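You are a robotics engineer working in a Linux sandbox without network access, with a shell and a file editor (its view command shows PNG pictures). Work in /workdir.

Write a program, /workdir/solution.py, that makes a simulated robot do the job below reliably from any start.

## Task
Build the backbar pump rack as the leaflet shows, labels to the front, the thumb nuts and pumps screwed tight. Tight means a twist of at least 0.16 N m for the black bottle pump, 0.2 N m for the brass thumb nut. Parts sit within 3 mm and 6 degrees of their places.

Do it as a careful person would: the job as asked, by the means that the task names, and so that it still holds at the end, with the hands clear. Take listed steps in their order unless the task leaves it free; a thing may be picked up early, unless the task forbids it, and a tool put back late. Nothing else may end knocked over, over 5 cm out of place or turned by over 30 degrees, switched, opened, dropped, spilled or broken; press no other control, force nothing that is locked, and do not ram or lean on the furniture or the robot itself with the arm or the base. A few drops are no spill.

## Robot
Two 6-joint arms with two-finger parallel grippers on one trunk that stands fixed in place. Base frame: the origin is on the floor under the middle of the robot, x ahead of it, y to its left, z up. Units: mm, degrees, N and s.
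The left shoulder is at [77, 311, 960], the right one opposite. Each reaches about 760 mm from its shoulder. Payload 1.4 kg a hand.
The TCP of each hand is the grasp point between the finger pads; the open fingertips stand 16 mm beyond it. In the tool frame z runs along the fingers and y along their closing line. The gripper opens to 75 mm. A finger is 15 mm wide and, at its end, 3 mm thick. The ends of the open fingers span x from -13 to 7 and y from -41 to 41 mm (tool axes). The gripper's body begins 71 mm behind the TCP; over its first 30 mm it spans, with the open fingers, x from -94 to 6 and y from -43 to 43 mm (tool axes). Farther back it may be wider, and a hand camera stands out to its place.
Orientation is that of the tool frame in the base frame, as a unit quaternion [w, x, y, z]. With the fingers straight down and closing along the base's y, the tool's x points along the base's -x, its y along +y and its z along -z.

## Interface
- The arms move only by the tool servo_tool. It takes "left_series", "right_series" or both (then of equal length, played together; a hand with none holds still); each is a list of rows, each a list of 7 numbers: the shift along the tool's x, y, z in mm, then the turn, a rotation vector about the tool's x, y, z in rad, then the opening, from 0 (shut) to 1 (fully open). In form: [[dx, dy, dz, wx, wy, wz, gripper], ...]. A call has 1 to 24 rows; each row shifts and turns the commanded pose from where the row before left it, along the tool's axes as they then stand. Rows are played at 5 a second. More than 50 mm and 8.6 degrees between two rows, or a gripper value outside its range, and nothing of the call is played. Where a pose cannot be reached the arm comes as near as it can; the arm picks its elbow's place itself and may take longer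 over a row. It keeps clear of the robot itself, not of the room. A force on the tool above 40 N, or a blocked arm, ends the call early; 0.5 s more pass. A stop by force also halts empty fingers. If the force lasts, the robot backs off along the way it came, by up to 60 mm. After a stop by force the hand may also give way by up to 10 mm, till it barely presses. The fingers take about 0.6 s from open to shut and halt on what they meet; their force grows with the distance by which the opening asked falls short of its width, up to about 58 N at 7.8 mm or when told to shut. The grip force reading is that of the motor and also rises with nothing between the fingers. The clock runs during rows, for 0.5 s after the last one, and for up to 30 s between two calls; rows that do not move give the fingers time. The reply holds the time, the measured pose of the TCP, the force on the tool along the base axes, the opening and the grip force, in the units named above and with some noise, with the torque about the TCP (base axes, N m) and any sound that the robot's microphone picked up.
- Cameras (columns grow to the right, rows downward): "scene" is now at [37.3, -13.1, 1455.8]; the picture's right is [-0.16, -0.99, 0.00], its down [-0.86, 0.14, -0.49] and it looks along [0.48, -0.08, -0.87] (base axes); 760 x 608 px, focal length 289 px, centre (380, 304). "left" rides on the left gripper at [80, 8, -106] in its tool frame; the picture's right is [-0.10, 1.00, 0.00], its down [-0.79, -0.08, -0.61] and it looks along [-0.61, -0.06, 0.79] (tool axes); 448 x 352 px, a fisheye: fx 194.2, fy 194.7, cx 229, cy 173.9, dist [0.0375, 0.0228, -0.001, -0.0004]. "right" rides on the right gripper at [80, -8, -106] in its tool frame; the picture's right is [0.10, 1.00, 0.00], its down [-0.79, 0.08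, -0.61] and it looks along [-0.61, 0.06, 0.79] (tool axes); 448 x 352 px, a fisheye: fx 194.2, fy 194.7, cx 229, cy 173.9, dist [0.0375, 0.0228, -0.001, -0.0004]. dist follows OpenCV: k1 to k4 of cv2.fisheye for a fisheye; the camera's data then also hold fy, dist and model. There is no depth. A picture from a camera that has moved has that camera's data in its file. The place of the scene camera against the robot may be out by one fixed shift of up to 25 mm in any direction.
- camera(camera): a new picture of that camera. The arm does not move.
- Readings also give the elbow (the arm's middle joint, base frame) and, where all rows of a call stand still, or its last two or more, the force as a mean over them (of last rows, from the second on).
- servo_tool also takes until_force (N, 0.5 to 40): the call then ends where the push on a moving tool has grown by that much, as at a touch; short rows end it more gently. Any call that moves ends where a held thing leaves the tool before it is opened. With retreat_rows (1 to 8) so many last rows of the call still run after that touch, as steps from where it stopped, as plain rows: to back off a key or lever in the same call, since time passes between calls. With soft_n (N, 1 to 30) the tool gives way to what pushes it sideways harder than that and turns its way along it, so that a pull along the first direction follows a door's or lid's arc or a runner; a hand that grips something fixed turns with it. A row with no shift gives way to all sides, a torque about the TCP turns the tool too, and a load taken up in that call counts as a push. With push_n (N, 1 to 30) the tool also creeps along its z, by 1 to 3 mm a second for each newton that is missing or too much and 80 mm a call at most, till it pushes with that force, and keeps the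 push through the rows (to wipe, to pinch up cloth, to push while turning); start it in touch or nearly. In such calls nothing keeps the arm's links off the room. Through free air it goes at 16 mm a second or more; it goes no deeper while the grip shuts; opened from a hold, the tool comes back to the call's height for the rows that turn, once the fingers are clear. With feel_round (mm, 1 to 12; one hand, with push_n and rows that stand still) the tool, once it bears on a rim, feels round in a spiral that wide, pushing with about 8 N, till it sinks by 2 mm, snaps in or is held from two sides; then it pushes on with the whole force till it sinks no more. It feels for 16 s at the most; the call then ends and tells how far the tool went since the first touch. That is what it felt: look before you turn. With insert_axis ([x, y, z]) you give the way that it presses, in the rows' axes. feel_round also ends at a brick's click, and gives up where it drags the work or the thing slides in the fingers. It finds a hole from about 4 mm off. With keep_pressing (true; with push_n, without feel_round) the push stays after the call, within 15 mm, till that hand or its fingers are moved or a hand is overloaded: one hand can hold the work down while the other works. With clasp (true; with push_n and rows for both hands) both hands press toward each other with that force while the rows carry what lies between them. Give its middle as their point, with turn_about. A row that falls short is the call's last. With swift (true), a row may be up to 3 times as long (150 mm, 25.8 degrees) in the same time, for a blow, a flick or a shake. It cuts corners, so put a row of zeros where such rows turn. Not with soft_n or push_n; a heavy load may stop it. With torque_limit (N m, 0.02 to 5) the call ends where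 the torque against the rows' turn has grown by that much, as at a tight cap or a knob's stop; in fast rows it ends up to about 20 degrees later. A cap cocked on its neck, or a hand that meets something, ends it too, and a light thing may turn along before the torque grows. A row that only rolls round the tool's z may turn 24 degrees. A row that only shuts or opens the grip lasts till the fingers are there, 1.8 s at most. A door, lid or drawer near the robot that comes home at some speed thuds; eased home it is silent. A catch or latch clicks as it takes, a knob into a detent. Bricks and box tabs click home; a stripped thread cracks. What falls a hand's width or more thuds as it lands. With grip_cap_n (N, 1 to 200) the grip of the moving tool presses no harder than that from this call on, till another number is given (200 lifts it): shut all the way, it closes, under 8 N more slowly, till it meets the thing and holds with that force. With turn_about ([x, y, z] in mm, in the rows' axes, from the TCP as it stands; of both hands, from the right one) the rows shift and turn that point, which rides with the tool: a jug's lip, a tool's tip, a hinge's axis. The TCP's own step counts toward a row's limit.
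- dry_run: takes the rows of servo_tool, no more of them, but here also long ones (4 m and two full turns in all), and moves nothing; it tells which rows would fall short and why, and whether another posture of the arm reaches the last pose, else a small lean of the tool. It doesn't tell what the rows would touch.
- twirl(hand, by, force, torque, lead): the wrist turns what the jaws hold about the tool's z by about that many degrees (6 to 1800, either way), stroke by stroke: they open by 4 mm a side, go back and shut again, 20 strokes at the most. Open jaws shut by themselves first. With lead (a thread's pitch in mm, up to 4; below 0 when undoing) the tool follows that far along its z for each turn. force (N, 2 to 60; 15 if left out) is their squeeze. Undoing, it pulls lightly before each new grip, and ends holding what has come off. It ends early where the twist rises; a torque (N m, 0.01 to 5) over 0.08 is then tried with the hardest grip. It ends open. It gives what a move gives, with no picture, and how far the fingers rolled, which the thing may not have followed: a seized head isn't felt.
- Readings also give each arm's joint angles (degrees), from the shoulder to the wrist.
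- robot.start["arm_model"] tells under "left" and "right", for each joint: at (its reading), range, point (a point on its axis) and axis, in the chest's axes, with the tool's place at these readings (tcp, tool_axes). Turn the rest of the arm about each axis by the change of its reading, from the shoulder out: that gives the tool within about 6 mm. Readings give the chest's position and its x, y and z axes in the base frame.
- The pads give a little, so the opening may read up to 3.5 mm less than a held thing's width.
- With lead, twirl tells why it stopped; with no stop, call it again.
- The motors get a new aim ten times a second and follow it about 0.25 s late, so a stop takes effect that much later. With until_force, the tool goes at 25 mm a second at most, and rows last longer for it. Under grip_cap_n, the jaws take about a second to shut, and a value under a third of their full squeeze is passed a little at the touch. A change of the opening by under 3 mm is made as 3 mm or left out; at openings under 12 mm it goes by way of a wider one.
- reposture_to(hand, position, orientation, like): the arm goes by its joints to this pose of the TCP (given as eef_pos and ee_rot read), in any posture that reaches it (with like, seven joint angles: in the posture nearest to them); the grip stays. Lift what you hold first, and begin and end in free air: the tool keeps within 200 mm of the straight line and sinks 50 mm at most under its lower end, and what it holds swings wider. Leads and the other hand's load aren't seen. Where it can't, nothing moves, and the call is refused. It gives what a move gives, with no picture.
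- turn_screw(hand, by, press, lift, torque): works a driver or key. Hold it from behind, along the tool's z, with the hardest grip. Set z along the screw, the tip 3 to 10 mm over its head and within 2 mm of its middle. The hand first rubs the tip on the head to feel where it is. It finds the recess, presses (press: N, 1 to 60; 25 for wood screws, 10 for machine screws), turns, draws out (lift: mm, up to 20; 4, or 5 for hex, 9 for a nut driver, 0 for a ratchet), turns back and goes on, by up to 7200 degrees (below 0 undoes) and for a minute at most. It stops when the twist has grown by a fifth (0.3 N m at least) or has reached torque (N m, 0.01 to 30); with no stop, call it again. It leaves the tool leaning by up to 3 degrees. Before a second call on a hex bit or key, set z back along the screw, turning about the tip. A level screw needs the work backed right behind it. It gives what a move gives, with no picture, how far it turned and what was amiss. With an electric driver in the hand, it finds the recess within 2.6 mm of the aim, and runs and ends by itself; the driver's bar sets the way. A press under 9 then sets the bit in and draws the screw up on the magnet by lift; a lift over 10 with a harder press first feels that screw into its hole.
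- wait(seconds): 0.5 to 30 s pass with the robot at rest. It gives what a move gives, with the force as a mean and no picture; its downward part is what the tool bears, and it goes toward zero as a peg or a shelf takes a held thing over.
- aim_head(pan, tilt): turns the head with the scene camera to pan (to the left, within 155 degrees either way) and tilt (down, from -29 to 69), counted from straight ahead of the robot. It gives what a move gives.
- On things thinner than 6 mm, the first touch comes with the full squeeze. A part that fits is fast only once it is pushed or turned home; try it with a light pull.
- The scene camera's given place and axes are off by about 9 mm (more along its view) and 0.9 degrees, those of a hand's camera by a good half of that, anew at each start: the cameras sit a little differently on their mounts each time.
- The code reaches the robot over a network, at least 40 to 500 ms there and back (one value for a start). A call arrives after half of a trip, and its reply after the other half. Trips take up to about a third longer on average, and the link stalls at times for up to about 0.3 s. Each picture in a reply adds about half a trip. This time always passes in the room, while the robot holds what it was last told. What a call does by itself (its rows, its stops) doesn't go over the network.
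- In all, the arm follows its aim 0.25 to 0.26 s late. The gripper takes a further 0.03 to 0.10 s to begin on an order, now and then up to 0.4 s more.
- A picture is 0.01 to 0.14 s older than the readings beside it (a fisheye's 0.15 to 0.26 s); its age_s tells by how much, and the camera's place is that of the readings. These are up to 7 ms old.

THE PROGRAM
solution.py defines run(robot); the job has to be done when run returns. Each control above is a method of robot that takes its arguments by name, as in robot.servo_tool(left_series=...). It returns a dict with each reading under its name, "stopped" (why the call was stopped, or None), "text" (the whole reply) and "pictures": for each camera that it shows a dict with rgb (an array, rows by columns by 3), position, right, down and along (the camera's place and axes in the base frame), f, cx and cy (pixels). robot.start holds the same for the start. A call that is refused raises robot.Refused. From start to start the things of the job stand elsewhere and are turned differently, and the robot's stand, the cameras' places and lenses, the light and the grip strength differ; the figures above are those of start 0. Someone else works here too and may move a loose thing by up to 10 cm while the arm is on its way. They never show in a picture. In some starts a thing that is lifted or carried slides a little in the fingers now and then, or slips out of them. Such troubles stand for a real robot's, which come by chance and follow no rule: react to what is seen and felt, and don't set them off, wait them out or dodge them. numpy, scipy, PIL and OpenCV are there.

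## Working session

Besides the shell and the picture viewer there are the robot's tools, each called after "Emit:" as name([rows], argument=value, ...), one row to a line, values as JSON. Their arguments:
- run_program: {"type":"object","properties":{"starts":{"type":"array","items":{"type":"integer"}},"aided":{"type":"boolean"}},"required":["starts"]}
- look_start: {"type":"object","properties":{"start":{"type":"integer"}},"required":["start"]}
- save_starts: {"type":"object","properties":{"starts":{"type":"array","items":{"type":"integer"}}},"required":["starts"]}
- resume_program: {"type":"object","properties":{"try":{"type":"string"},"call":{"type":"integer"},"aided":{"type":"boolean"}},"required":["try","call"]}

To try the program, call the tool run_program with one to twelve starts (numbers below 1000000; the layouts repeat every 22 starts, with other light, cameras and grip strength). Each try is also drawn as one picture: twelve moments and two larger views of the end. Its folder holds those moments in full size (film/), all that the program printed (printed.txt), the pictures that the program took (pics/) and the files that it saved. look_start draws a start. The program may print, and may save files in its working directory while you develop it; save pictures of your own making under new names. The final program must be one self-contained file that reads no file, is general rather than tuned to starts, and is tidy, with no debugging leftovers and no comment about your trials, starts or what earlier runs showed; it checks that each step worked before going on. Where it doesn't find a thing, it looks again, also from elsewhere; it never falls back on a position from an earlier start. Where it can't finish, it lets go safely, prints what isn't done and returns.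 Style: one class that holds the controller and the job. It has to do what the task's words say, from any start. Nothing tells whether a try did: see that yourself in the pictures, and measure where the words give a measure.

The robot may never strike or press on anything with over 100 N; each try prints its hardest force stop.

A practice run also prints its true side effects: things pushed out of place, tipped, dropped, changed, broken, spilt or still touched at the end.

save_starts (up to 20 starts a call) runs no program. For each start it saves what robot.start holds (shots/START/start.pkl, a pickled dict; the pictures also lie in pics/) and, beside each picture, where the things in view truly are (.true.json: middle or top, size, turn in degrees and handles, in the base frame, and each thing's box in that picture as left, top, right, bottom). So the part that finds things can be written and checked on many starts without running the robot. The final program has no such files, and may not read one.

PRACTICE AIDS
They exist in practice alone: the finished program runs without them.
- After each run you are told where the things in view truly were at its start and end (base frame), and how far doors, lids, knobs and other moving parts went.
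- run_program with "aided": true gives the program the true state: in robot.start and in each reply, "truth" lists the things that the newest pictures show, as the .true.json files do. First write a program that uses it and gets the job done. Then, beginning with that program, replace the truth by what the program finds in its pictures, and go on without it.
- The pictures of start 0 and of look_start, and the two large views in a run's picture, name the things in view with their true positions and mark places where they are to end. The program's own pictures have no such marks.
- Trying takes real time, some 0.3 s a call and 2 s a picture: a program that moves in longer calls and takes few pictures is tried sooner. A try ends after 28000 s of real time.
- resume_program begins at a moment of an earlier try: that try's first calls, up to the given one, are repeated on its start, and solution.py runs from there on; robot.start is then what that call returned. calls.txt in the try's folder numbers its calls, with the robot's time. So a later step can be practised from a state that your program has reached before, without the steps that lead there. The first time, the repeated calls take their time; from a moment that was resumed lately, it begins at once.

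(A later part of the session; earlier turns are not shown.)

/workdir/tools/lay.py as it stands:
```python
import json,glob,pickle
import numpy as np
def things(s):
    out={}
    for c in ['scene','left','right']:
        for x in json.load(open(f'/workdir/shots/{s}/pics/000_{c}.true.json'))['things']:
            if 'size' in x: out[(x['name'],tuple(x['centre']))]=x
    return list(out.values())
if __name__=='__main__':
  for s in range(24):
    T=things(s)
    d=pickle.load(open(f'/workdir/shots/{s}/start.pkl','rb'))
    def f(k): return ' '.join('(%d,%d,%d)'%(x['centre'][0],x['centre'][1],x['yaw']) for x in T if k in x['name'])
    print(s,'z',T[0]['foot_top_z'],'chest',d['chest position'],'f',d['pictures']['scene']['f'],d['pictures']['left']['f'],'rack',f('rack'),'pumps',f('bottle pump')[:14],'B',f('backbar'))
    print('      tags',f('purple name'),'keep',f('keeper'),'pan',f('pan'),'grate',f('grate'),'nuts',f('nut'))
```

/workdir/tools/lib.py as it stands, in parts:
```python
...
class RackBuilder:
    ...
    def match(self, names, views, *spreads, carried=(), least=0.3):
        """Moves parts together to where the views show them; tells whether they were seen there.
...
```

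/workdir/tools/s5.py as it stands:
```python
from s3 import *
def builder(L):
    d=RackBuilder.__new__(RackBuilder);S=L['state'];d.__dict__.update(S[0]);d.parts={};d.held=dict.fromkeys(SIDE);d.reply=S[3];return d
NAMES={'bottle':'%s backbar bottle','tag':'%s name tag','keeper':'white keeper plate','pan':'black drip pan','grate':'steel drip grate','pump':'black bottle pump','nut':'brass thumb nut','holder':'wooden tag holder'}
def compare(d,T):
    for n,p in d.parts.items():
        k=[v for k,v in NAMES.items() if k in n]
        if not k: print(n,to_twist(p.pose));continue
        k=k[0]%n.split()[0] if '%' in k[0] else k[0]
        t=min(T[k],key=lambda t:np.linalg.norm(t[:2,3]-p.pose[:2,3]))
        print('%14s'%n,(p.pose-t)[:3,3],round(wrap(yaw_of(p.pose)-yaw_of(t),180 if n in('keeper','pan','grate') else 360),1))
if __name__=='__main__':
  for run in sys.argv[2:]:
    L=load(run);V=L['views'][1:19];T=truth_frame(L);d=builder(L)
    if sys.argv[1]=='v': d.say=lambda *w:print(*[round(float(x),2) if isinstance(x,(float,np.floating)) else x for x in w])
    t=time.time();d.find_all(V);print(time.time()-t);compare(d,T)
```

```bash
cd /workdir; cat tools/devmix.py tools/full1.py tools/drop1.py; cat tools/mock.py; cat tools/h1.py; cat tools/ed.py tools/o1.py tools/load.py
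```

```text
import pickle, time, traceback, os, glob
np.set_printoptions(precision=2, suppress=True, linewidth=170)
class Spy:
    """dev only: records every call"""
    def __init__(s, robot):
        s.r=robot; s.start=robot.start; s.Refused=robot.Refused; s.n=0; s.calls=[]; s.truth=robot.start.get('truth'); s.t=0
    def __getattr__(s, name):
        def f(**kw):
            r=getattr(s.r,name)(**kw); s.n+=1
            if r.get('truth'): s.truth=r['truth']
            s.t=r.get('time_s',s.t)
            s.calls.append((s.n,name,kw,{k:v for k,v in r.items() if k not in('pictures','text','truth')}))
            extra=[l[:200] for l in r['text'].split('\n') if name!='camera' and l.strip() and not l.startswith(('time_s','left_','right_','chest','head pan')) and 'joints allow' not in l]
            if r.get('stopped') or extra: log('   [call',s.n,'stopped:',r.get('stopped'),extra,']')
            return r
        return f
LOG=[None];T0=time.time()
def log(*a):
    if LOG[0] is None: LOG[0]=open('log.txt','w')
    print(*[x.round(2) if isinstance(x,np.ndarray) else round(float(x),2) if isinstance(x,(float,np.floating)) else x for x in a],file=LOG[0],flush=True)
def slim(v):
    return {k:(cv2.imencode('.png',x)[1] if k=='rgb' else copy.deepcopy(x)) for k,x in v.__dict__.items()}
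def fat(d):
    v=View.__new__(View);v.__dict__.update(d);v.rgb=cv2.imdecode(d['rgb'],1);return v
class Dev(RackBuilder):
    def __init__(s, robot):
        s.views=[]; s.marks={}; s.drives=[]; s.live=[]; spy=Spy(robot)
        if 'left' not in (spy.start.get('pictures') or {}) or 'right' not in spy.start['pictures']:
            old=pickle.load(open('/workdir/shots/0/start.pkl','rb'));spy.start={**old,**spy.start,'pictures':old['pictures']}
        super().__init__(spy)
    def look(s, *a, **k):
        v=super().look(*a, **k); s.note(v); return v
    def note(s,v):
        v.call=s.robot.n; v.truth=s.robot.truth; s.views.append(slim(v)); s.live.append(v) if not s.parts else None
    def note_drive(s,hand,path,run,side,free):
        s.drives.append((s.robot.n,hand,s.read_joints(hand),s.trailing(hand),run,side,free,s.friction[hand].edges.copy(),np.array(path),s.joints(hand),s.held[hand] and s.held[hand].name))
    def say(s,*w): log('%d %.0f'%(s.robot.n,s.robot.t),*w)
    def mark(s,name,/,**k):
        s.marks[name]=(s.robot.n,s.getstate(),k);log('MARK',name,'call',s.robot.n)
    def restore(s,run,name):
        L=pickle.load(open(f'/workdir/runs/{run}/log.pkl','rb'));n,S,k=L['marks'][name];s.setstate(S);s.robot.n=n;return k
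    def true(s,name):
        return [t for t in s.robot.truth if name in t['name']]
    PEEK=False
    def truly(s,name):
        if not (s.robot.truth and s.PEEK): return ''
        h=next((h for h in SIDE if s.held[h]),None) or max(SIDE,key=lambda h:np.abs(s.joints(h)-PARKED).max())
        s.look(h);return s.tru(name)
    MID={'nut':(0,0,6.3),'pump':(-5.6,0,-27),'bottle':(0,0,61.3),'keeper':(0,0,2.3),'pan':(0,0,7.8),'grate':(0,0,12.3),'tag':(0,0,18),'rack':(0,0,61)}
    def pick(s,name,pose):
        w=name.split();key={'nut':'thumb nut','pump':'bottle pump','keeper':'keeper','rack':'pump rack','pan':'drip pan'}.get(w[0],w[0]);kind=w[-1]
        T=[t for t in s.true(key) if kind.isdigit() or kind in t['name']]
        at=apply(inverse(s.base['left']),pose[:3,3])
        return min(T,key=lambda t:np.linalg.norm(t['centre']-at)) if T else None
    def where(s,name):
        h=next((h for h in SIDE if s.held[h] and s.held[h].name==name),None)
        return s.carried(h) if h else s.parts[name].pose
    def tru(s,name):
        if not s.robot.truth: return ''
        t=s.pick(name,s.where(name));return t and '<%d %d %d y%d t%d>'%(*t['centre'],t['yaw'],t['tilt'])
    def judge(s,hand):
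        """true minus estimated place of the held part against the rack"""
        if not (s.robot.truth and s.held[hand]): return
        n=s.held[hand].name;t=s.pick(n,s.carried(hand));r=s.pick('rack',s.parts['rack'].pose)
        if not(t and r): return
        R=flat_pose(*(r['centre']-61*Z),r['yaw']+90);e=inverse(s.parts['rack'].pose)@s.carried(hand)
        log('   ERR',n,(apply(inverse(R),t['centre'])-apply(e,s.MID[kind_of(n)])).round(1),'tilt',t['tilt'],round(lean_of(e),1),'az',round(wrap(yaw_of(s.tool(hand))+180)),'rack',r['centre'],r['yaw'])
    def save(s):
        pickle.dump(dict(views=[slim(v) for v in s.live]+s.views[len(s.live):],drives=s.drives,calls=s.robot.calls,state=s.getstate(),marks=s.marks),open('log.pkl','wb'))
    def getstate(s):
        st={k:x for k,x in s.__dict__.items() if k not in('robot','reply','views','live','drives','marks','parts','held')}
        st['tried']=[tuple(p) for p in s.tried]
        st['friction']={h:f.__dict__ for h,f in s.friction.items()}
        enc=lambda p:p and {**p.__dict__,'how':None,'shape':next(k for k,x in SHAPES.items() if x is p.shape)}
        return copy.deepcopy((st,{k:enc(p) for k,p in s.parts.items()},{k:enc(p) for k,p in s.held.items()},{k:x for k,x in s.reply.items() if k not in('pictures','text')}))
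    def setstate(s,S):
        def dec(d):
            if not d: return None
            p=Part.__new__(Part);p.__dict__.update(d);p.shape=SHAPES[d['shape']];p.how=next((HANDLING[k] for k in HANDLING if k in p.name),None);return p
        s.built=['rack'];fr=s.friction;s.__dict__.update(S[0]);[fr[h].__dict__.update(f) for h,f in S[0].get('friction',{}).items()];s.friction=fr;s.tried=[Plan(*p) for p in S[0].get('tried',[]) if len(p)==len(Plan._fields)];s.parts={k:dec(d) for k,d in S[1].items() if k!='table'};s.held={k:dec(d) for k,d in S[2].items()};s.reply=S[3]
import resource,re
def START():
    import json
    T=json.load(open('/workdir/tools/starts.json'));k=min(T,key=lambda k:np.linalg.norm(np.subtract(T[k],FIRST[0])))
    return int(k) if np.linalg.norm(np.subtract(T[k],FIRST[0]))<2 else -1
FIRST=[None]
def run(robot):
    FIRST[0]=robot.start['left_eef_pos']
    d=Dev(robot)
    try: job(d)
    finally: d.save(); log('cpu',time.process_time(),'robot',d.robot.t,'calls',d.robot.n,'rss',resource.getrusage(0).ru_maxrss//1000,'wall',time.time()-T0)
CAP=2500
class Capped(BaseException): pass
_play=Dev.play
def play(d,*a,**k):
    if d.robot.t>CAP: raise Capped()
    return _play(d,*a,**k)
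Dev.play=play
def job(d,first=0):
    try:
        if not d.parts: d.survey();d.mark('surveyed')
        failed=0
        for k,(names,host,seats) in enumerate(assembly_steps()):
            if k<first or host not in d.built or (k in (4,5) and 'keeper' not in d.built): continue
            log('=== STEP',k,names);d.mark(f'step {k}')
            try:
                d.build(names,host,seats);name=d.built[-1]
                log('DONE',round(d.robot.t),name,to_twist(inverse(d.parts[host].pose@seats[0])@d.parts[name].pose),d.tru(name),d.tru(host))
            except Exception as t:
                log('FAILED',t if isinstance(t,Trouble) else traceback.format_exc());failed+=1
                if failed>1: return
                try: d.recover([],0)
                except Exception as t: log('FAILED recover',traceback.format_exc());return
            d.save() if k%4==3 else 0
        for h in SIDE: d.free_hand(h)
        print('built',len(d.built)-1,'in',round(d.robot.t))
    except Capped: log('CAPPED');print('capped')
import random
class Dropped(Trouble): pass
def drop_job(d,names,host,seats,rnd):
    """takes a part, and lets go of it somewhere on its way"""
    hand=d.fetch(names,host,seats);held=d.held[hand];how=held.how
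    drive=d.drive
    def cut(h,path,*a,**k):
        n=len(path);i=rnd.randint(max(n//8,1),n-1)
        op=np.where(np.arange(n)>=i,held.width+16,0)[:min(i+4,n)]
        log('DROP',held.name,'row',i,'of',n,'at',(d.tool(h,path[i])@held.pose)[:3,3])
        d.drops.append((held.name,d.tool(h,path[i])@held.pose))
        try: drive(h,path[:len(op)],openings=op)
        except Trouble as t: log('  ',t)
        raise Dropped('dropped')
    d.drive=cut
    try: d.travel(hand,shift(-how.aside)@shift(z=how.depth+how.over+(how.tail+12 if how.tail else 24))@d.place_of(held)@inverse(held.pose))
    finally: del d.drive
def job(d):
    d.drops=[];s=round(FIRST[0][0]*1000+FIRST[0][1]*10);rnd=random.Random(s);S=assembly_steps()
    d.survey();d.mark('surveyed')
    pre={0:-8,1:-15,2:-30,3:-20}.get(START()%22 if START()>=0 else 9)
    todo=[11,12,4,5,8,7]+rnd.sample([3,9,10],2)+[0,1]
    if pre:
        d.build(*S[2]);enter=d.enter
        tt=d.take_thread
        def take_thread(hand):
            d.follow(hand,shift(z=6)@d.carried(hand)@turn(2,np.linspace(0,0,2))@inverse(d.held[hand].pose),free=False)
            return tt(hand)
        hov=d.hover
        d.hover=lambda hand,pose,enough: hov(hand,pose@turn(2,pre),enough)
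        try: d.build(*S[6]);n=d.built[-1];log('PUMP',pre,d.parts[n].to_go,d.tru(n),d.tru('green bottle'))
        except Trouble as t: log('FAILED',t)
        del d.hover
        todo=[11,4,8,0]
    for k in todo:
        names,host,seats=S[k];names=[n for n in names if n in d.parts and n not in d.built]
        if host not in d.built: host,seats='rack',(shift(PAN_X,0,BASE_TOP) if k==10 else shift(POCKET_X,{6:-72,7:0,8:72}[k],BASE_TOP))@seats
        log('=== STEP',k,names)
        try: drop_job(d,names,host,seats,rnd)
        except Trouble as t:
            log('T',t)
            for h in SIDE:
                if d.held[h] and (isinstance(t,Dropped) or not d.holds(h)): d.held[h]=None
            try:
                for h in SIDE:
                    if not isinstance(t,Dropped): d.free_hand(h)
            except Trouble as t: log('T2',t)
    for h in SIDE: d.park(h)
    d.mark('dropped');views=[v for h in SIDE for v in d.take_tour(h)];d.mark('toured');d.save()
    T=d.robot.truth
    for name,pose in d.drops:
        w=name.split();key={'nut':'thumb nut','pump':'bottle pump','keeper':'keeper','pan':'drip pan'}.get(w[0],w[0])
        c=[t for v in views for t in v.truth if key in t['name'] and (w[-1].isdigit() or w[-1] in t['name'])]
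        c=[t for t in c if all(np.linalg.norm(apply(d.base['left'],t['centre'])[:2]-p.pose[:2,3])>14 for p in d.parts.values() if p.name.split()[0]==w[0] and w[-1].isdigit())]
        c=list({tuple(t['centre']):t for t in c}.values())
        for t in c: log('LANDED',name,pose[:3,3],apply(d.base['left'],t['centre']),t)
        if not c: continue
        t=min(c,key=lambda t:np.linalg.norm(apply(d.base['left'],t['centre'])[:2]-pose[:2,3])) if not w[-1].isdigit() else c[[n for n,_ in d.drops if n.split()[0]==w[0]].index(name)%len(c)]
        at=apply(d.base['left'],t['centre'])
        if at[2]<-20: continue
        h=min(SIDE,key=lambda h:np.linalg.norm(apply(d.base[h],shoulder(h))-at));to=at-apply(d.base[h],shoulder(h))
        try:
            d.use(h);d.opening[h]=60
            for p in d.viewpoints(h,name,shift(*at[:2],max(at[2],35))@pointing(np.degrees(np.arctan2(to[1],to[0])),35)):
                d.travel(h,p);d.look(h)
        except Trouble as e: log('T3',e)
        d.mark('seen '+name,truth=t)
"""offline smoke test: ideal arms with a friction band, vision stubbed, random faults"""
from p1 import *
import lib,traceback
START=pickle.load(open('/workdir/shots/0/start.pkl','rb'))
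class Fake:
    class Refused(Exception): pass
    def __init__(s,rng):
        s.start=START;s.rng=rng;s.t=0;s.n=0
        s.q={h:np.delete(START[f'{h}_joint angles'],2).astype(float) for h in SIDE};s.aim={h:forward(h,s.q[h]) for h in SIDE};s.gap=dict.fromkeys(SIDE,75.);s.stuck=False
    def reply(s,stopped=None):
        r=dict(text='',stopped=stopped,time_s=s.t);s.n+=1
        for h in SIDE:
            P=forward(h,s.q[h]);r.update({f'{h}_eef_pos':P[:3,3],f'{h}_ee_rot':Rotation.from_matrix(P[:3,:3]).as_quat(scalar_first=True),f'{h}_opening':s.gap[h],f'{h}_joint angles':np.insert(s.q[h],2,0),f'{h}_finger_force':0,f'{h}_ft_force':np.zeros(3),f'{h}_wrist_torque':np.zeros(3)})
        return r
    def camera(s,camera): s.t+=.4;return dict(pictures=START['pictures'])
    def reposture_to(s,hand,position,orientation):
        P=shift(*position);P[:3,:3]=Rotation.from_quat(orientation,scalar_first=True).as_matrix();s.aim[hand]=P;s.t+=1;return s.reply()
    def servo_tool(s,**k):
        h='left' if 'left_series' in k else 'right';rows=k[h+'_series'];assert 0<len(rows)<=24;d=s.d
        fn=[f.name for f in traceback.extract_stack()];s.t+=.2*len(rows)+.7
        for r in rows:
            assert np.linalg.norm(r[:3])<=50*(3 if k.get('swift') else 1) and 0<=r[6]<=1
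            s.aim[h]=s.aim[h]@from_twist(np.r_[r[:3],np.degrees(r[3:6])]);c=solve_arm(h,s.aim[h])[0]
            hold='take_thread' in fn and fn[-6]=='move_part' and s.n%5
            if not hold: s.q[h]=np.clip(s.q[h],c-FRICTION[1],c-FRICTION[0])
            if r[6]>0: s.gap[h]=75*r[6]
            elif not d.held[h]: s.gap[h]=(d.tried[-1].width or HANDLING[kind_of(d.built[-1])].widths[0]) if s.rng.random()>FAULT else 0
        if 'torque_limit' in k and d.parts[d.built[-1]].to_go<20: return s.reply('stopped by torque')
        if d.held[h] and s.rng.random()<FAULT/10: s.gap[h]=0;return s.reply('held thing left the tool')
        return s.reply()
FAULT=float(sys.argv[1])
class M(RackBuilder):
    def say(s,*w):
        if w[0] in VERB: print(s.robot.n,round(s.robot.t),*[np.round(x,1) if isinstance(x,(float,np.ndarray)) else x for x in w],flush=True)
    def tru(s,n): return ''
    def survey(s):
        d,F=layout(s.L);s.base=d.base;s.parts=d.parts
        for h in SIDE: s.swing(h,PARKED);s.resync(h)
    def find(s,name,*a,**k):
        if s.robot.rng.random()<.3: raise Trouble('nf')
    def build(s,*a): super().build(*a);print('built',s.built[-1],round(s.robot.t),s.robot.n,flush=True)
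VERB=sys.argv[2].split(',')
for L in map(int,sys.argv[3:]):
    rng=np.random.default_rng(L)
    def fit(loose,parts,views,*a,**k):
        x=0.1 if rng.random()<FAULT else .8;return np.full(len(parts),x),np.full(len(parts),50),np.zeros(6)
    lib.fit=fit
    R=Fake(rng);d=R.d=M(R);d.L=L;d.run()
"""h1.py STARTS [kinds]: offline test of the finder on run 037"""
from o1 import *
import time
kinds=sys.argv[2].split(',') if len(sys.argv)>2 else ['']
ims=[];lab=[]
ORDER=['bottle','pan','keeper','grate','pump','tag','nut']
for s in sys.argv[1].split(','):
    L=load(f'037_start{s}');M=L['marks'];d=dev(L,'toured');d0=dev(L,'surveyed');d.say=lambda *w:None
    P=np.concatenate([apply(p.pose,p.shape.skin) for n,p in d0.parts.items() if n not in('leaflet','deck')]);d.area=np.array([P.min(0)[:2],P.max(0)[:2]])
    tour=[v for v in L['views'] if M['dropped'][0]<v.call<=M['toured'][0]];close=[v for v in L['views'] if v.call>M['toured'][0]]
    d.match(['rack'],tour,(3,3,1,.1,.1,1));d.match(['holder'],tour,(5,5,.5,0,0,4))
    rk=[t for v in L['views'] for t in v.truth if 'pump rack' in t['name']];B=d.parts['rack'].pose@inverse(flat_pose(*(np.array(rk[-1]['centre'])-61*Z),rk[-1]['yaw']+90)) if rk else d.base['left']
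    names=sorted([k[5:] for k in M if k.startswith('seen')],key=lambda n:ORDER.index(kind_of(n)))
    T={n:M['seen '+n][2]['truth'] for n in names}
    try: known=pickle.load(open(f'../v/h1_{s}.pkl','rb'))
    except Exception: known={}
    for n in names: d.parts.pop(n,None)
    print('==',s,d.area.ravel())
    for n in names:
        if n in known: d.parts[n]=Part(n,SHAPES[n.rstrip(' 123')],known[n])
    for n in names:
        if not any(k in n for k in kinds): continue
        d.parts.pop(n,None);t0=time.time();shape=SHAPES[n.rstrip(' 123')];S=d.sightings(n,tour);mid=d.MID[kind_of(n)]
        like=[t for m,t in T.items() if m.rstrip(' 123')==n.rstrip(' 123')]
        def near(p): return min(((np.linalg.norm(apply(B,t['centre'])-apply(p,mid)),t['tilt']) for t in like))
        k=next((i for i,(sc,p) in enumerate(S) if near(p)[0]<35),0)
        d.parts[n]=Part(n,shape,S[k][1]);t1=time.time();r=d.identify(n,tour+close);p=d.parts[n].pose;known[n]=p
        if r[1]<.3: del known[n]
        print(f'{n:14s}',' '.join(f'{sc:.2f}/{near(q)[0]:.0f}' for sc,q in S),'->',np.array(r),'err %.0f tilt %d est %.0f'%(*near(p),lean_of(p)),'z %.1f'%apply(p,shape.skin)[:,2].min(),'%.0f+%.0fs'%(t1-t0,time.time()-t1),flush=True)
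        at=apply(p,mid);V=sorted([v for v in close if v.inside(v.project(at),60) and v.project(at)[1]<220],key=lambda v:abs(np.log(np.linalg.norm(v.pose[:3,3]-at)/(np.ptp(shape.skin,axis=0).max()+60))))[:2]
        for v in V:
            im,pj=pin(v,at,size=200,span=1.4*np.ptp(shape.skin,axis=0).max()+25);im=gamma(im,.8)
            for sh in (shape,shape.trim):
                if sh: dots(im,pj,contour(Part(n,sh,p),v,d.blockers(n))[1],(255,0,0),1.1)
            ims.append(im);lab.append(f'{s} {n}')
        if n not in known: del d.parts[n]
    pickle.dump(known,open(f'../v/h1_{s}.pkl','wb'))
sheet(ims,8,labels=lab,fn=f'/workdir/v/h{sys.argv[1][0]}.png')
def sub(f,a,b,n=1):
    f='/workdir/'+f;s=open(f).read();assert s.count(a)>=1,(f,a);assert n==0 or s.count(a)==n,(f,a,s.count(a));open(f,'w').write(s.replace(a,b))
def cut(f,a,b,new):
    f='/workdir/'+f;s=open(f).read();i=s.index(a);j=s.index(b,i) if b else len(s);open(f,'w').write(s[:i]+new+s[j:])
G,CAM,SH,FI,GR,C,SU,H,J=('src/'+n+'.py' for n in '10_geometry 20_camera 30_shapes 40_fitting 45_grips 50_control 60_survey 70_handling 80_job'.split())
from show import *
exec(open('devmix.py').read())
def dev(L,mark=None):
    d=Dev.__new__(Dev);d.friction={h:Friction() for h in SIDE};d.setstate(L['marks'][mark][1] if mark else L['state']);return d
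def over(v,parts,at,span=80,size=450,g=.7,draw=True):
    im,pj=pin(v,at,size=size,span=span);im=gamma(im,g)
    if draw:
      for p in parts:
        i,P,*_=contour(p,v,parts);dots(im,pj,P,(255,0,0),1.2)
    return im
import pickle,glob,sys
from lib import *
np.set_printoptions(precision=2,suppress=True,linewidth=170)
def load(run):
    if not run.startswith('/'): run=(glob.glob(f'/workdir/runs/{run}') or sorted(glob.glob(f'/workdir/runs/{run}*')))[-1]
    L=pickle.load(open(run+'/log.pkl','rb'));V=[]
    for d in L['views']:
        v=View.__new__(View);v.__dict__.update(d);v.rgb=cv2.imdecode(d['rgb'],1);v.layers={};V.append(v)
    L['views']=V;return L
```

View /workdir/start0/pics/000_scene.png

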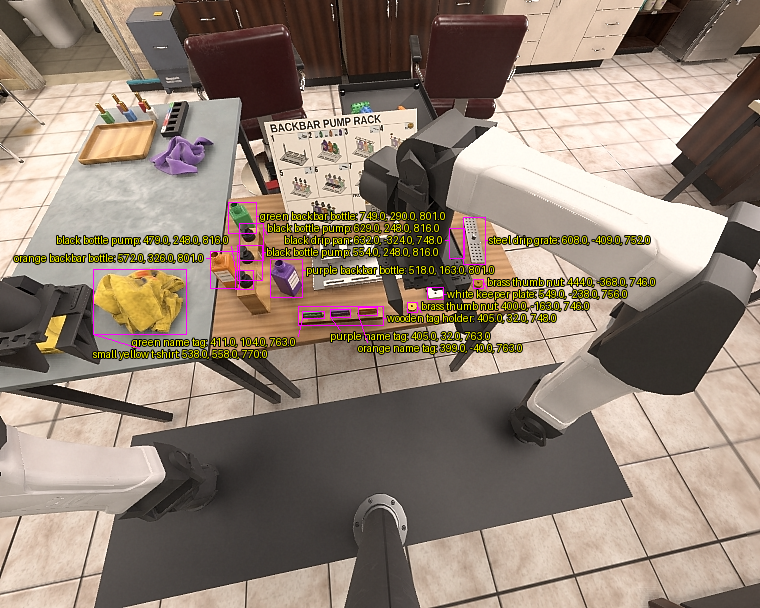

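```bash
cd /workdir; for r in runs/036_*; do echo "== $r"; grep -E "TROUBLE|FAILED|left the tool|CAPPED" $r/log.txt | cut -c1-170 | head -8; tail -1 $r/log.txt | cut -c1-150; done
```

```text
== runs/036_start22
cpu 68.57 robot 2112.1 calls 1059 rss 244 wall 3265.77
== runs/036_start23
   [call 841 stopped: stopped in row 5 (right hand): the held thing left the tool; the commanded pose is now the measured one ['stopped in row 5 (right hand): the held th
842 1638 TROUBLE the right arm stopped in row 5 (right hand): the held thing left the tool; the commanded pose is now the measured one
cpu 69.55 robot 1984.4 calls 1053 rss 294 wall 3121.01
== runs/036_start25
cpu 1.04 robot 79.6 calls 43 rss 129 wall 95.25
== runs/036_start27
cpu 85.28 robot 2408.1 calls 1284 rss 268 wall 3888.52
== runs/036_start29
cpu 60.5 robot 1905.6 calls 966 rss 239 wall 3102.49
== runs/036_start32
   [call 58 stopped: stopped in row 7 (left hand): the held thing left the tool; the commanded pose is now the measured one ['heard: thud', 'stopped in row 7 (left hand):
59 136 TROUBLE the left arm stopped in row 7 (left hand): the held thing left the tool; the commanded pose is now the measured one
102 232 TROUBLE the purple bottle is not where it was
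147 332 TROUBLE the purple bottle is not where it was
189 426 TROUBLE the purple bottle is not where it was
231 520 TROUBLE the purple bottle is not where it was
273 614 TROUBLE the purple bottle is not where it was
315 704 TROUBLE the purple bottle is not where it was
cpu 220.04 robot 2501.3 calls 1092 rss 322 wall 3517.98
== runs/036_start34
480 957 TROUBLE the nut 2 doesn't go in
cpu 67.09 robot 2103.5 calls 998 rss 253 wall 3314.15
== runs/036_start35
   [call 324 stopped: stopped in row 11 (right hand): the held thing left the tool; the commanded pose is now the measured one ['stopped in row 11 (right hand): the held 
325 614 TROUBLE the right arm stopped in row 11 (right hand): the held thing left the tool; the commanded pose is now the measured one
381 710 TROUBLE the nut 2 is not where it was
446 820 TROUBLE the nut 2 has slid in the fingers
507 922 TROUBLE the nut 2 is not where it was
555 1002 TROUBLE the nut 2 is not where it was
604 1089 TROUBLE the nut 2 is not where it was
654 1176 TROUBLE the nut 2 is not where it was
cpu 100.43 robot 2500.1 calls 1416 rss 351 wall 3689.43
== runs/036_start37
707 1654 TROUBLE the purple tag is not where it was
755 1760 TROUBLE the purple tag is not where it was
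803 1868 TROUBLE the purple tag is not where it was
cpu 75.28 robot 2143.1 calls 939 rss 305 wall 3144.02
== runs/036_start39
344 657 TROUBLE the nut 1 doesn't go in
945 2059 TROUBLE the grate is not where it was
cpu 75.13 robot 2466.9 calls 1148 rss 295 wall 3836.55
== runs/036_start40
cpu 81.45 robot 1563.2 calls 803 rss 236 wall 2604.52
== runs/036_start41
   [call 58 stopped: stopped in row 17 (left hand): the held thing left the tool; the commanded pose is now the measured one ['heard: thud', 'stopped in row 17 (left hand
59 122 TROUBLE the left arm stopped in row 17 (left hand): the held thing left the tool; the commanded pose is now the measured one
106 211 TROUBLE the purple bottle is not where it was
158 307 TROUBLE the purple bottle is not where it was
200 389 TROUBLE the purple bottle is not where it was
242 474 TROUBLE the purple bottle is not where it was
284 558 TROUBLE the purple bottle is not where it was
326 638 TROUBLE the purple bottle is not where it was
cpu 147.91 robot 2375.5 calls 1207 rss 321 wall 3563.72
```

```bash
cd /workdir; grep -h LANDED runs/037_*/log.txt | python3 -c "
import sys,re
for l in sys.stdin:
    m=re.match(r'LANDED (\S+ ?\S*) (\[.*?\]) (\[.*?\]) (\{.*)',l); t=eval(m[4]); print(m[1],m[2],m[3],'tilt',t['tilt'],'yaw',t['yaw'])" | sort | awk '!s[$0]++' | cut -c1-110 | head -110; cat tools/p1.py | head -40
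```

```text
grate [   3.82 -129.73  161.51] [  53.01 -340.15   16.8 ] tilt 0 yaw 1.0
grate [  11.35 -332.59  141.61] [  17.   -363.41   15.43] tilt 0 yaw 20.0
grate [  27.27 -369.1    93.77] [  30.55 -371.86   19.19] tilt 0 yaw -163.0
grate [ 40.03 -97.7  166.8 ] [ 98.93 -99.    22.1 ] tilt 146 yaw -108.0
grate [-68.33 -32.11 179.85] [-73.82 -47.22  31.75] tilt 20 yaw 90.0
keeper [ -31.48 -151.98  154.16] [  -1.95 -154.27   19.83] tilt 171 yaw 13.0
keeper [ -44.05 -130.56  169.88] [-116.04 -114.91   24.81] tilt 3 yaw 58.0
keeper [ -51.92 -180.66  155.69] [ -46.96 -182.66   20.51] tilt 0 yaw 8.0
keeper [-22.03  -4.74 154.25] [-46.38 -13.96  26.6 ] tilt 3 yaw 86.0
keeper [-44.02 -31.17 200.3 ] [-38.99 -38.32  27.53] tilt 8 yaw -62.0
keeper [-49.57 -58.69 187.95] [-52.31 -59.96  30.11] tilt 8 yaw -48.0
nut 1 [  8.08  34.33 126.26] [ -30.85 -153.96   14.47] tilt 180 yaw -53.0
nut 1 [  8.08  34.33 126.26] [-3.89 16.14 23.74] tilt 0 yaw 118.0
nut 1 [ -8.57  65.51 145.63] [-16.43  60.67  19.56] tilt 0 yaw -33.0
nut 1 [ -8.57  65.51 145.63] [-164.81 -272.86    8.03] tilt 0 yaw -77.0
nut 1 [ -90.08 -273.47   59.9 ] [-113.1  -139.42   18.2 ] tilt 90 yaw 162.0
nut 1 [ -90.08 -273.47   59.9 ] [-150.53 -279.8    11.05] tilt 180 yaw 71.0
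nut 1 [ 15.78 132.68 164.91] [-143.92 -342.9     8.24] tilt 0 yaw -99.0
nut 1 [ 15.78 132.68 164.91] [-28.29 229.38   9.4 ] tilt 180 yaw -21.0
nut 1 [ 17.05  58.33 141.05] [ -71.98 -329.03   11.3 ] tilt 0 yaw -111.0
nut 1 [ 17.05  58.33 141.05] [-40.42  31.7   26.65] tilt 64 yaw 72.0
nut 1 [ 42.07 122.05 175.7 ] [ -66.81 -223.46   11.6 ] tilt 0 yaw -175.0
nut 1 [ 42.07 122.05 175.7 ] [50.39 73.58 22.43] tilt 180 yaw -134.0
nut 1 [ 42.59 122.93 155.14] [ 31.48 129.64  26.6 ] tilt 90 yaw -96.0
nut 1 [ 42.59 122.93 155.14] [-101.05 -340.18    7.64] tilt 0 yaw -76.0
nut 1 [-15.5  -26.94 121.48] [-41.23 -86.96  21.74] tilt 161 yaw 22.0
nut 1 [-15.5  -26.94 121.48] [-48.21 -55.97  17.62] tilt 0 yaw -46.0
nut 2 [  -5.03 -141.31  175.07] [-41.23 -86.96  21.74] tilt 161 yaw 22.0
nut 2 [  -5.03 -141.31  175.07] [-48.21 -55.97  17.62] tilt 0 yaw -46.0
nut 2 [  37.95 -124.67  149.46] [ -30.85 -153.96   14.47] tilt 180 yaw -53.0
nut 2 [  37.95 -124.67  149.46] [-3.89 16.14 23.74] tilt 0 yaw 118.0
nut 2 [ -61.91 -221.64   98.88] [ -66.81 -223.46   11.6 ] tilt 0 yaw -175.0
nut 2 [ -61.91 -221.64   98.88] [50.39 73.58 22.43] tilt 180 yaw -134.0
nut 2 [ -63.76 -312.2    73.07] [ -71.98 -329.03   11.3 ] tilt 0 yaw -111.0
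nut 2 [ -63.76 -312.2    73.07] [-40.42  31.7   26.65] tilt 64 yaw 72.0
nut 2 [-100.63 -337.38   42.91] [ 31.48 129.64  26.6 ] tilt 90 yaw -96.0
nut 2 [-100.63 -337.38   42.91] [-101.05 -340.18    7.64] tilt 0 yaw -76.0
nut 2 [-53.04 -85.04  87.37] [-113.1  -139.42   18.2 ] tilt 90 yaw 162.0
nut 2 [-53.04 -85.04  87.37] [-150.53 -279.8    11.05] tilt 180 yaw 71.0
orange bottle [  1.09 353.4  155.02] [  7.71 348.14  64.99] tilt 0 yaw 179.0
orange bottle [ -2.8  198.58  89.34] [-34.61 135.8   43.85] tilt 77 yaw -105.0
orange bottle [ -3.42  19.31 174.98] [ -2.66 -49.72  47.98] tilt 85 yaw -163.0
orange bottle [ -8.97 233.08 173.5 ] [-114.78  158.25   44.47] tilt 107 yaw -36.0
orange bottle [ 94.95 136.34 163.93] [ 88.32 210.65  30.93] tilt 90 yaw -51.0
orange bottle [-67.06 152.72  61.05] [-98.79 108.63  40.64] tilt 90 yaw 173.0
orange bottle [-88.36 201.36 159.9 ] [-179.59  271.85   30.89] tilt 90 yaw -43.0
orange bottle [21.95 16.66 96.82] [-26.81 -43.48  42.17] tilt 85 yaw 0.0
orange tag [-102.23  -30.1    71.44] [-96.24 -22.14   9.61] tilt 89 yaw -88.0
orange tag [-102.54  -35.95   71.86] [-99.98  -3.76  23.31] tilt 0 yaw -84.0
orange tag [-104.16  -43.75   66.05] [-95.17 -68.87  23.39] tilt 0 yaw -88.0
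orange tag [-139.88  -20.19   36.51] [-127.19  -20.53    8.48] tilt 90 yaw -106.0
orange tag [-66.3  -0.   42.8] [-43.22   3.03  13.63] tilt 90 yaw -90.0
orange tag [-69.51  -1.86  45.65] [-96.   -15.19  20.67] tilt 0 yaw -100.0
orange tag [-86.8   12.62  63.55] [-94.75  18.88   5.94] tilt 90 yaw -88.0
orange tag [-87.84 -16.96  61.24] [-129.75  -26.47   24.39] tilt 0 yaw -91.0
pan [  -3.55 -179.83  176.24] [   7.57 -260.86   12.16] tilt 0 yaw 1.0
pan [ -43.74 -193.61  149.89] [ -32.85 -210.53   29.74] tilt 15 yaw -146.0
pan [-39.67 -13.63 107.07] [-104.35  -25.02   24.83] tilt 17 yaw 72.0
pan [-40.39 -14.14 109.28] [-102.39  -49.31   15.01] tilt 0 yaw 89.0
pan [-60.29 -19.57 150.46] [-107.39  -29.4    27.75] tilt 17 yaw 82.0
pump 1 [ 33.79 169.81 242.93] [ 11.54 142.3   22.87] tilt 77 yaw -51.0
pump 1 [ 33.79 169.81 242.93] [-58.3  148.87  16.54] tilt 83 yaw -69.0
pump 1 [ 42.3  -0.  237.5] [  5.27 177.18  26.52] tilt 90 yaw -116.0
pump 1 [ 42.3  -0.  237.5] [ 16.89 -29.81  41.12] tilt 101 yaw -91.0
pump 1 [ 44.11 106.56 242.06] [-69.01 219.    18.49] tilt 89 yaw -86.0
pump 1 [ 44.11 106.56 242.06] [53.64 52.66 48.51] tilt 111 yaw 64.0
pump 1 [ 45.73  17.65 239.84] [ 20.   281.03  35.68] tilt 103 yaw 99.0
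pump 1 [ 45.73  17.65 239.84] [90.04 -3.26 30.53] tilt 101 yaw 71.0
pump 2 [  6.79 256.13 219.07] [ 41.42 288.95  86.34] tilt 0 yaw -90.0
pump 2 [  6.79 256.13 219.07] [ 72.7  258.53  23.68] tilt 89 yaw 64.0
pump 2 [  6.79 256.13 219.07] [-93.07 131.77  27.63] tilt 91 yaw -60.0
pump 2 [  9.04  62.01 260.72] [-24.87  44.37  40.56] tilt 99 yaw -71.0
pump 2 [  9.04  62.01 260.72] [42.46 86.94 36.41] tilt 83 yaw -40.0
pump 2 [ 44.38 110.35 241.77] [  9.72 252.14  76.93] tilt 180 yaw -76.0
pump 2 [ 44.38 110.35 241.77] [ 97.94 126.    22.46] tilt 89 yaw -1.0
pump 2 [ 44.92   7.65 238.54] [  0.53 -26.9   35.25] tilt 96 yaw 178.0
pump 2 [ 44.92   7.65 238.54] [  1.52 202.08  17.04] tilt 89 yaw 62.0
pump 3 [  1.04 181.73 236.44] [ 11.54 142.3   22.87] tilt 77 yaw -51.0
pump 3 [  1.04 181.73 236.44] [-58.3  148.87  16.54] tilt 83 yaw -69.0
pump 3 [ 19.97 146.14 242.06] [  0.53 -26.9   35.25] tilt 96 yaw 178.0
pump 3 [ 19.97 146.14 242.06] [  1.52 202.08  17.04] tilt 89 yaw 62.0
pump 3 [ 27.28 128.54 242.44] [  5.27 177.18  26.52] tilt 90 yaw -116.0
pump 3 [ 27.28 128.54 242.44] [ 16.89 -29.81  41.12] tilt 101 yaw -91.0
pump 3 [ 36.42 100.45 240.37] [-24.87  44.37  40.56] tilt 99 yaw -71.0
pump 3 [ 36.42 100.45 240.37] [42.46 86.94 36.41] tilt 83 yaw -40.0
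pump 3 [-10.42 197.77 243.47] [ 41.42 288.95  86.34] tilt 0 yaw -90.0
pump 3 [-10.42 197.77 243.47] [ 72.7  258.53  23.68] tilt 89 yaw 64.0
pump 3 [-10.42 197.77 243.47] [-93.07 131.77  27.63] tilt 91 yaw -60.0
pump 3 [-36.77 234.3  228.38] [-69.01 219.    18.49] tilt 89 yaw -86.0
pump 3 [-36.77 234.3  228.38] [53.64 52.66 48.51] tilt 111 yaw 64.0
pump 3 [-37.1  232.91 236.74] [ 20.   281.03  35.68] tilt 103 yaw 99.0
pump 3 [-37.1  232.91 236.74] [90.04 -3.26 30.53] tilt 101 yaw 71.0
pump 3 [-70.11 266.56 218.76] [  9.72 252.14  76.93] tilt 180 yaw -76.0
pump 3 [-70.11 266.56 218.76] [ 97.94 126.    22.46] tilt 89 yaw -1.0
purple bottle [ 14.11 152.29 189.04] [-72.68 145.02  36.1 ] tilt 90 yaw -62.0
purple bottle [ 25.26 127.76 167.83] [-18.38 189.51  37.39] tilt 90 yaw 102.0
purple bottle [ 27.67 187.91 170.26] [105.81 223.63  37.23] tilt 90 yaw 172.0
purple bottle [ 54.31 236.45 213.05] [ 28.17 198.02  33.75] tilt 90 yaw 85.0
purple bottle [-140.2   301.04  151.46] [-121.18  344.06   29.47] tilt 90 yaw 111.0
purple bottle [146.71 301.39 219.28] [135.11 375.22  33.11] tilt 90 yaw 148.0
purple bottle [39.34 73.16 64.44] [-11.12 148.28  33.68] tilt 101 yaw -106.0
purple bottle [42.3 72.  52.2] [-31.64  81.05  53.29] tilt 97 yaw -97.0
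purple tag [-119.92   73.12   68.28] [-141.92   29.11   36.05] tilt 0 yaw -105.0
purple tag [-135.09  110.51   66.68] [-139.4   118.37   37.26] tilt 0 yaw -105.0
purple tag [-66.19  71.95  69.94] [-91.18  17.14   7.63] tilt 90 yaw -179.0
purple tag [-66.23  71.97  71.11] [-88.36  61.36  13.65] tilt 71 yaw -90.0
purple tag [-66.3  72.   42.8] [-63.64  80.8   40.44] tilt 17 yaw -92.0
purple tag [-78.4   78.28  52.51] [-100.19   79.96    4.79] tilt 90 yaw -92.0
purple tag [-79.89  69.49  46.68] [-112.13   68.63    9.08] tilt 90 yaw -96.0
purple tag [-88.38  41.76  68.65] [-86.44  16.95   6.  ] tilt 90 yaw -95.0
from s5 import *
from lay import things
def layout(s):
    T=things(s);P=sorted([t for t in T if 'bottle pump' in t['name']],key=lambda t:t['centre'][0])
    F=flat_pose(*P[1]['centre'][:2],740,P[0]['yaw']+90)@shift(15.5+5.6,-283.5)
    d=RackBuilder.__new__(RackBuilder);d.base={h:inverse(F) for h in SIDE};d.zeros={h:np.zeros(6) for h in SIDE};d.held=dict.fromkeys(SIDE)
    d.parts={'rack':Part('rack',SHAPES['rack'],np.eye(4)),'leaflet':Part('leaflet',SHAPES['leaflet'],shift(135)),'stand':Part('stand',SHAPES['stand'],shift(-12.5,283.5))}
    cnt={};d.parts['deck']=Part('deck',SHAPES['deck'],inverse(F))
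    for t in T:
        p=inverse(F)@flat_pose(*t['centre'][:2],740,t['yaw']+90);n=t['name'];w=n.split()
        if 'backbar' in n: k,z=w[0]+' bottle',0
        elif 'name tag' in n: k,z=w[0]+' tag',5
        elif 'keeper' in n: k,z='keeper',14
        elif 'pump' in n and 'bottle' in n: k,z='pump',103;p=p@shift(5.6)
        elif w[-1] in('pan','grate','nut','holder'): k,z=w[-1],0
        else: continue
        name=k
        if k in('pump','nut'): cnt[k]=cnt.get(k,0)+1;name=f'{k} {cnt[k]}'
        d.parts[name]=Part(name,SHAPES[k],p@shift(z=z))
    d.parts['rest']=Part('rest',SHAPES['rest'],d.parts['keeper'].pose@shift(z=-14))
    return d,F
def steps():
    two=lambda *p:[shift(*p),shift(*p)@turn(2,180)]
    ys=(72,0,-72)
    return ([(f'{c} bottle',two(42,y,BASE_TOP)) for c,y in zip(COLOURS,ys)]+[('keeper',two(42,0,POST_TOP))]
      +[(f'nut {k+1}',list(shift(42,y,POST_TOP+PLATE)@turn(2,np.arange(0,360,30)))) for k,y in enumerate((123,-123))]
      +[(f'pump {k+1}',list(shift(42,y,115)@turn(2,np.arange(0,360,30)))) for k,y in enumerate(ys)]
      +[('pan',two(PAN_X,0,BASE_TOP)),('grate',two(PAN_X,0,BASE_TOP+2))]+[(f'{c} tag',[shift(SLOT_X,y,BASE_TOP)]) for c,y in zip(COLOURS,ys)])
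if __name__=='__main__':
  for s in map(int,sys.argv[1:]):
    d,F=layout(s);out=[];t=time.time()
    for name,goals in steps():
        if name not in d.parts: out.append('?');continue
        try:
            h,g,w,goal=d.plan(name,goals);P=goal@g
            out.append('%s%d/%d(%d,%d)'%(h[0],round(np.degrees(np.arctan2(P[1,2],P[0,2]))),round(180-lean_of(P)),d.report[1],d.report[2])+('y%d'%P[1,3] if name in('keeper','pan') else '')+('w%d'%w if name in ('pan','green tag') else ''))
        except Trouble: out.append('--'+name);goal=goals[0]
        d.parts[name].pose=goal
    print(s,int(F[0,3]),' '.join(out),round(time.time()-t),flush=True)
```

```bash
cd /workdir; grep -n -B3 -A12 "TROUBLE" runs/036_start37/log.txt | cut -c1-220 | head -70; cat runs/036_start37/printed.txt | tail -20 | cut -c1-400; cat tools/show.py tools/fv.py; ls runs/036_start37 runs/036_start37/film
```

```text
812-704 1646 match purple tag 1 [0.82] 35.92 [-0.15 -0.6  -0.07 -0.    0.   -0.12] [0.32 0.45 0.48]
813-704 1646 match purple tag 2 [0.75] 66.15 [ 0.15  0.28 -0.12 -0.    0.    0.08] [0.35 0.37 0.44]
814-707 1654 match purple tag 1 [0.3] 13.06 [-0.02 -0.57  0.17  0.    0.    0.59] [0.57 1.86 0.41]
815:707 1654 TROUBLE the purple tag is not where it was
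816-MARK trouble 12 0 call 707
817-748 1739 match rack 18 [0.77 0.57 0.57 0.57 0.75 0.56 0.63 0.56 0.56 0.53 0.59 0.82] 11862.55 [-1.06 -1.91 -1.13 -0.2  -0.01 -0.47] [0.13 0.13 0.12]
818-748 1739 match purple tag 18 [0.55] 241.42 [-0.32  0.22  0.08  0.02 -0.    0.04] [0.25 0.41 0.45]
819-748 1739 match orange tag 18 [0.68] 281.66 [-1.01  0.34 -0.19  0.01 -0.02 -0.05] [0.24 0.39 0.45]
820-748 1739 match green tag 18 [0.43] 186.21 [-0.81 -0.68 -0.41  0.01 -0.01 -0.22] [0.26 0.48 0.51]
821-748 1739 plan purple tag left [ 0.42  6.45 31.73 33.23] 5.24 15.0 50.0
822-750 1748 match purple tag 1 [0.75] 33.09 [ 0.92  0.59 -0.03 -0.    0.    0.05] [0.49 0.42 0.73]
823-750 1748 match purple tag 1 [0.75] 33.03 [ 0.02  0.   -0.02 -0.    0.   -0.01] [0.4  0.39 0.49]
824-752 1752 match purple tag 1 [0.83] 36.39 [-0.83 -1.06 -0.09  0.    0.    0.18] [0.32 0.43 0.48]
825-752 1752 match purple tag 2 [0.77] 68.2 [ 0.47  0.58 -0.19 -0.    0.    0.11] [0.35 0.36 0.45]
826-755 1760 match purple tag 1 [0.19] 7.36 [-0.2   0.24 -0.11 -0.   -0.   -0.92] [0.72 1.92 0.44]
827:755 1760 TROUBLE the purple tag is not where it was
828-MARK trouble 12 1 call 755
829-796 1847 match rack 18 [0.77 0.59 0.62 0.57 0.73 0.57 0.68 0.57 0.53 0.54 0.61 0.85] 11672.88 [ 0.13 -0.3  -0.19 -0.08  0.13 -0.04] [0.13 0.13 0.12]
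830-796 1847 match purple tag 18 [0.56] 243.69 [-0.36 -0.35  0.06  0.01 -0.01 -0.11] [0.24 0.4  0.45]
831-796 1847 match orange tag 18 [0.69] 298.16 [ 0.28 -0.34 -0.36  0.02  0.    0.49] [0.23 0.38 0.4 ]
832-796 1847 match green tag 18 [0.44] 202.13 [ 0.45  0.16 -0.2  -0.    0.01 -0.1 ] [0.25 0.45 0.51]
833-796 1847 plan purple tag left [ 0.26  6.25 31.73 33.23] 5.46 15.0 50.0
834-798 1856 match purple tag 1 [0.72] 31.8 [ 0.52  0.61 -0.02 -0.    0.   -0.3 ] [0.49 0.44 0.73]
835-798 1856 match purple tag 1 [0.72] 31.81 [ 0.01  0.01 -0.01 -0.    0.   -0.05] [0.4  0.41 0.49]
836-800 1860 match purple tag 1 [0.79] 34.88 [ 0.52 -0.86 -0.03  0.    0.    0.34] [0.32 0.44 0.48]
837-800 1860 match purple tag 2 [0.77] 68.06 [-0.08  0.19 -0.15  0.   -0.    0.13] [0.35 0.36 0.44]
838-803 1868 match purple tag 1 [0.19] 7.47 [-0.58 -0.43  0.16  0.    0.    0.55] [0.58 1.93 0.45]
839:803 1868 TROUBLE the purple tag is not where it was
840-MARK trouble 12 2 call 803
841-844 1952 match rack 18 [0.74 0.54 0.55 0.52 0.73 0.58 0.57 0.56 0.56 0.56 0.58 0.83] 11462.69 [-0.13  0.11  0.58  0.06  0.13  0.07] [0.13 0.14 0.12]
842-844 1952 match purple tag 18 [0.6] 248.91 [-0.74  0.73  0.34  0.   -0.   -0.73] [0.25 0.45 0.47]
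843-844 1952 match orange tag 18 [0.68] 282.3 [ 0.34  0.45  0.16  0.01 -0.01 -1.01] [0.24 0.43 0.45]
844-844 1952 match green tag 18 [0.48] 192.05 [-0.06  0.1  -0.13  0.    0.01 -0.12] [0.27 0.51 0.53]
845-844 1952 plan purple tag left [ 0.39  8.02 47.8  47.8 ] -85.14 35.0 5.0
846-846 1961 match purple tag 1 [0.67] 29.66 [ 1.4  -0.15 -0.    0.    0.    0.26] [0.38 0.61 0.74]
847-846 1961 match purple tag 1 [0.67] 29.65 [ 0.02 -0.03 -0.01  0.   -0.    0.04] [0.32 0.54 0.49]
848-848 1964 match purple tag 1 [0.67] 24.96 [-0.27 -0.41 -0.06  0.   -0.    0.48] [0.38 0.4  0.49]
849-848 1964 match purple tag 2 [0.68] 55.23 [ 0.2   0.06 -0.12  0.    0.   -0.13] [0.37 0.41 0.48]
850-850 1968 match purple tag 1 [0.62] 25.29 [-0.43  0.87 -0.01 -0.    0.   -0.  ] [0.39 0.41 0.48]
851-850 1968 match purple tag 3 [0.67] 82.08 [ 0.23 -0.48  0.09  0.    0.   -0.22] [0.25 0.32 0.36]
built 14 in 2143
from load import *
def pin(v,at,up=(0,0,1),size=600,span=200,aspect=1.):
    """virtual pinhole view aimed at a world point; returns image and projector"""
    z=unit(np.array(at,float)-v.pose[:3,3]);x=unit(np.cross(z,up));y=np.cross(z,x);R=np.c_[x,y,z]
    f=size/span*np.linalg.norm(np.array(at)-v.pose[:3,3]);W=int(size*aspect)
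    r,c=np.indices((size,W));d=np.dstack([(c-W/2)/f,(r-size/2)/f,np.ones((size,W))])@R.T
    uv=v.project(d+v.pose[:3,3]).astype(np.float32)
    im=cv2.remap(v.rgb,uv[...,0],uv[...,1],cv2.INTER_CUBIC)
    def pj(P):
        L=(np.asarray(P,float)-v.pose[:3,3])@R;return L[...,:2]/np.maximum(L[...,2:],1)*f+[W/2,size/2]
    return im,pj
def lines(im,pj,Ls,col=(255,0,0),t=1):
    for L in Ls: cv2.polylines(im,[(pj(L)*16).round().astype(np.int32)],False,col,t,cv2.LINE_AA,4)
def dots(im,pj,P,col=(255,0,0),r=1):
    for p in pj(P): cv2.circle(im,tuple((p*16).round().astype(int).tolist()),int(16*r),col,-1,cv2.LINE_AA,4)
def boxl(lo,hi,T=np.eye(4)):
    C=np.array(list(itertools.product(*zip(lo,hi))),float)
    return [apply(T,C[[i,j]]) for i in range(8) for j in range(i) if bin(i^j).count('1')==1]
def circ(c,r,T=np.eye(4)):
    a=np.linspace(0,2*np.pi,40);return [apply(T,np.array(c)+r*np.c_[np.cos(a),np.sin(a),0*a])]
def sheet(ims,cols,fn='/workdir/v/a.png',labels=None):
    h=max(i.shape[0] for i in ims);w=max(i.shape[1] for i in ims);W=np.zeros((-(-len(ims)//cols)*h,cols*w,3),np.uint8)
    for k,i in enumerate(ims):
        W[k//cols*h:k//cols*h+i.shape[0],k%cols*w:k%cols*w+i.shape[1]]=i
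        cv2.putText(W,str(labels[k] if labels is not None else k),(k%cols*w+4,k//cols*h+14),0,.5,(255,255,0))
    cv2.imwrite(fn,W[...,::-1])
def gamma(im,g=.55): return (255*(im/255.)**g).astype(np.uint8)
def ortho(V,F,ar,br,scale=4,axes=(0,1,2),level=0,mind=.35,maxd=330,top=8):
    """plane of frame F: picture's up = axes[0], left = axes[1]"""
    a=np.arange(ar[1],ar[0],-1/scale);b=np.arange(br[1],br[0],-1/scale)
    P=np.zeros((len(a),len(b),3));P[...,axes[0]]=a[:,None];P[...,axes[1]]=b[None];P[...,axes[2]]=level
    P=apply(F,P.reshape(-1,3)).reshape(P.shape);S=[];Q=[]
    for v in V:
        d=v.pose[:3,3]-P;dist=np.linalg.norm(d,axis=-1);c=np.abs(d@F[:3,axes[2]])/dist
        uv=v.project(P).astype(np.float32);ok=v.inside(uv)&(c>mind)&(dist<maxd)&(uv[...,1]<140+np.abs(np.abs(uv[...,0]-228)-50)*.6)
        if ok.mean()<.05: continue
        S.append(cv2.remap(v.rgb,uv[...,0],uv[...,1],cv2.INTER_CUBIC));Q.append(np.where(ok,(c/dist)**3*1e6,0))
    S=np.array(S,np.float32);Q=np.array(Q,np.float32)
    im=((S*Q[...,None]).sum(0)/(Q.sum(0)[...,None]+1e-9)).clip(0,255).astype(np.uint8)
    for k in range(int(np.ceil(ar[0]/10))*10,int(ar[1]),10):
        r=int((ar[1]-k)*scale);im[r,::6]=(255,0,0);cv2.putText(im,str(k),(0,r+3),0,.33,(255,0,255))
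    for k in range(int(np.ceil(br[0]/10))*10,int(br[1]),10):
        c=int((br[1]-k)*scale);im[::6,c]=(255,0,0);cv2.putText(im,str(k),(c-10,im.shape[0]-3),0,.3,(255,0,255))
    return im
"""fv.py KIND : close views of dropped parts"""
from o1 import *
kind=sys.argv[1];span=float(sys.argv[2]);ims=[];lab=[]
for s in range(4,12):
    try: L=load(f'037_start{s}')
    except Exception as e: print(s,e);continue
    M=L['marks'];prev=M['toured'][0] if 'toured' in M else None
    if prev is None: print(s,'no tour',list(M));continue
    d=dev(L,'toured')
    for k,(n,S,kw) in M.items():
        if not k.startswith('seen'): continue
        V=[v for v in L['views'] if prev<v.call<=n];prev=n
        if kind in k:
            t=kw['truth'];at=apply(d.base['left'],t['centre']);print(s,k,len(V),at,t['yaw'],t['tilt'])
            for v in V[:int(sys.argv[3])]: ims.append(gamma(pin(v,at,size=200,span=span)[0],.8));lab.append(f"{s} t{t['tilt']}")
sheet(ims,8,labels=lab)
runs/036_start37:
calls.txt
film
film.png
log.pkl
log.txt
pics
printed.txt
solution.py

runs/036_start37/film:
00_0s.png
01_52s.png
02_123s.png
03_199s.png
04_313s.png
05_489s.png
06_789s.png
07_976s.png
08_1201s.png
09_1482s.png
10_1827s.png
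11_2143s.png
```

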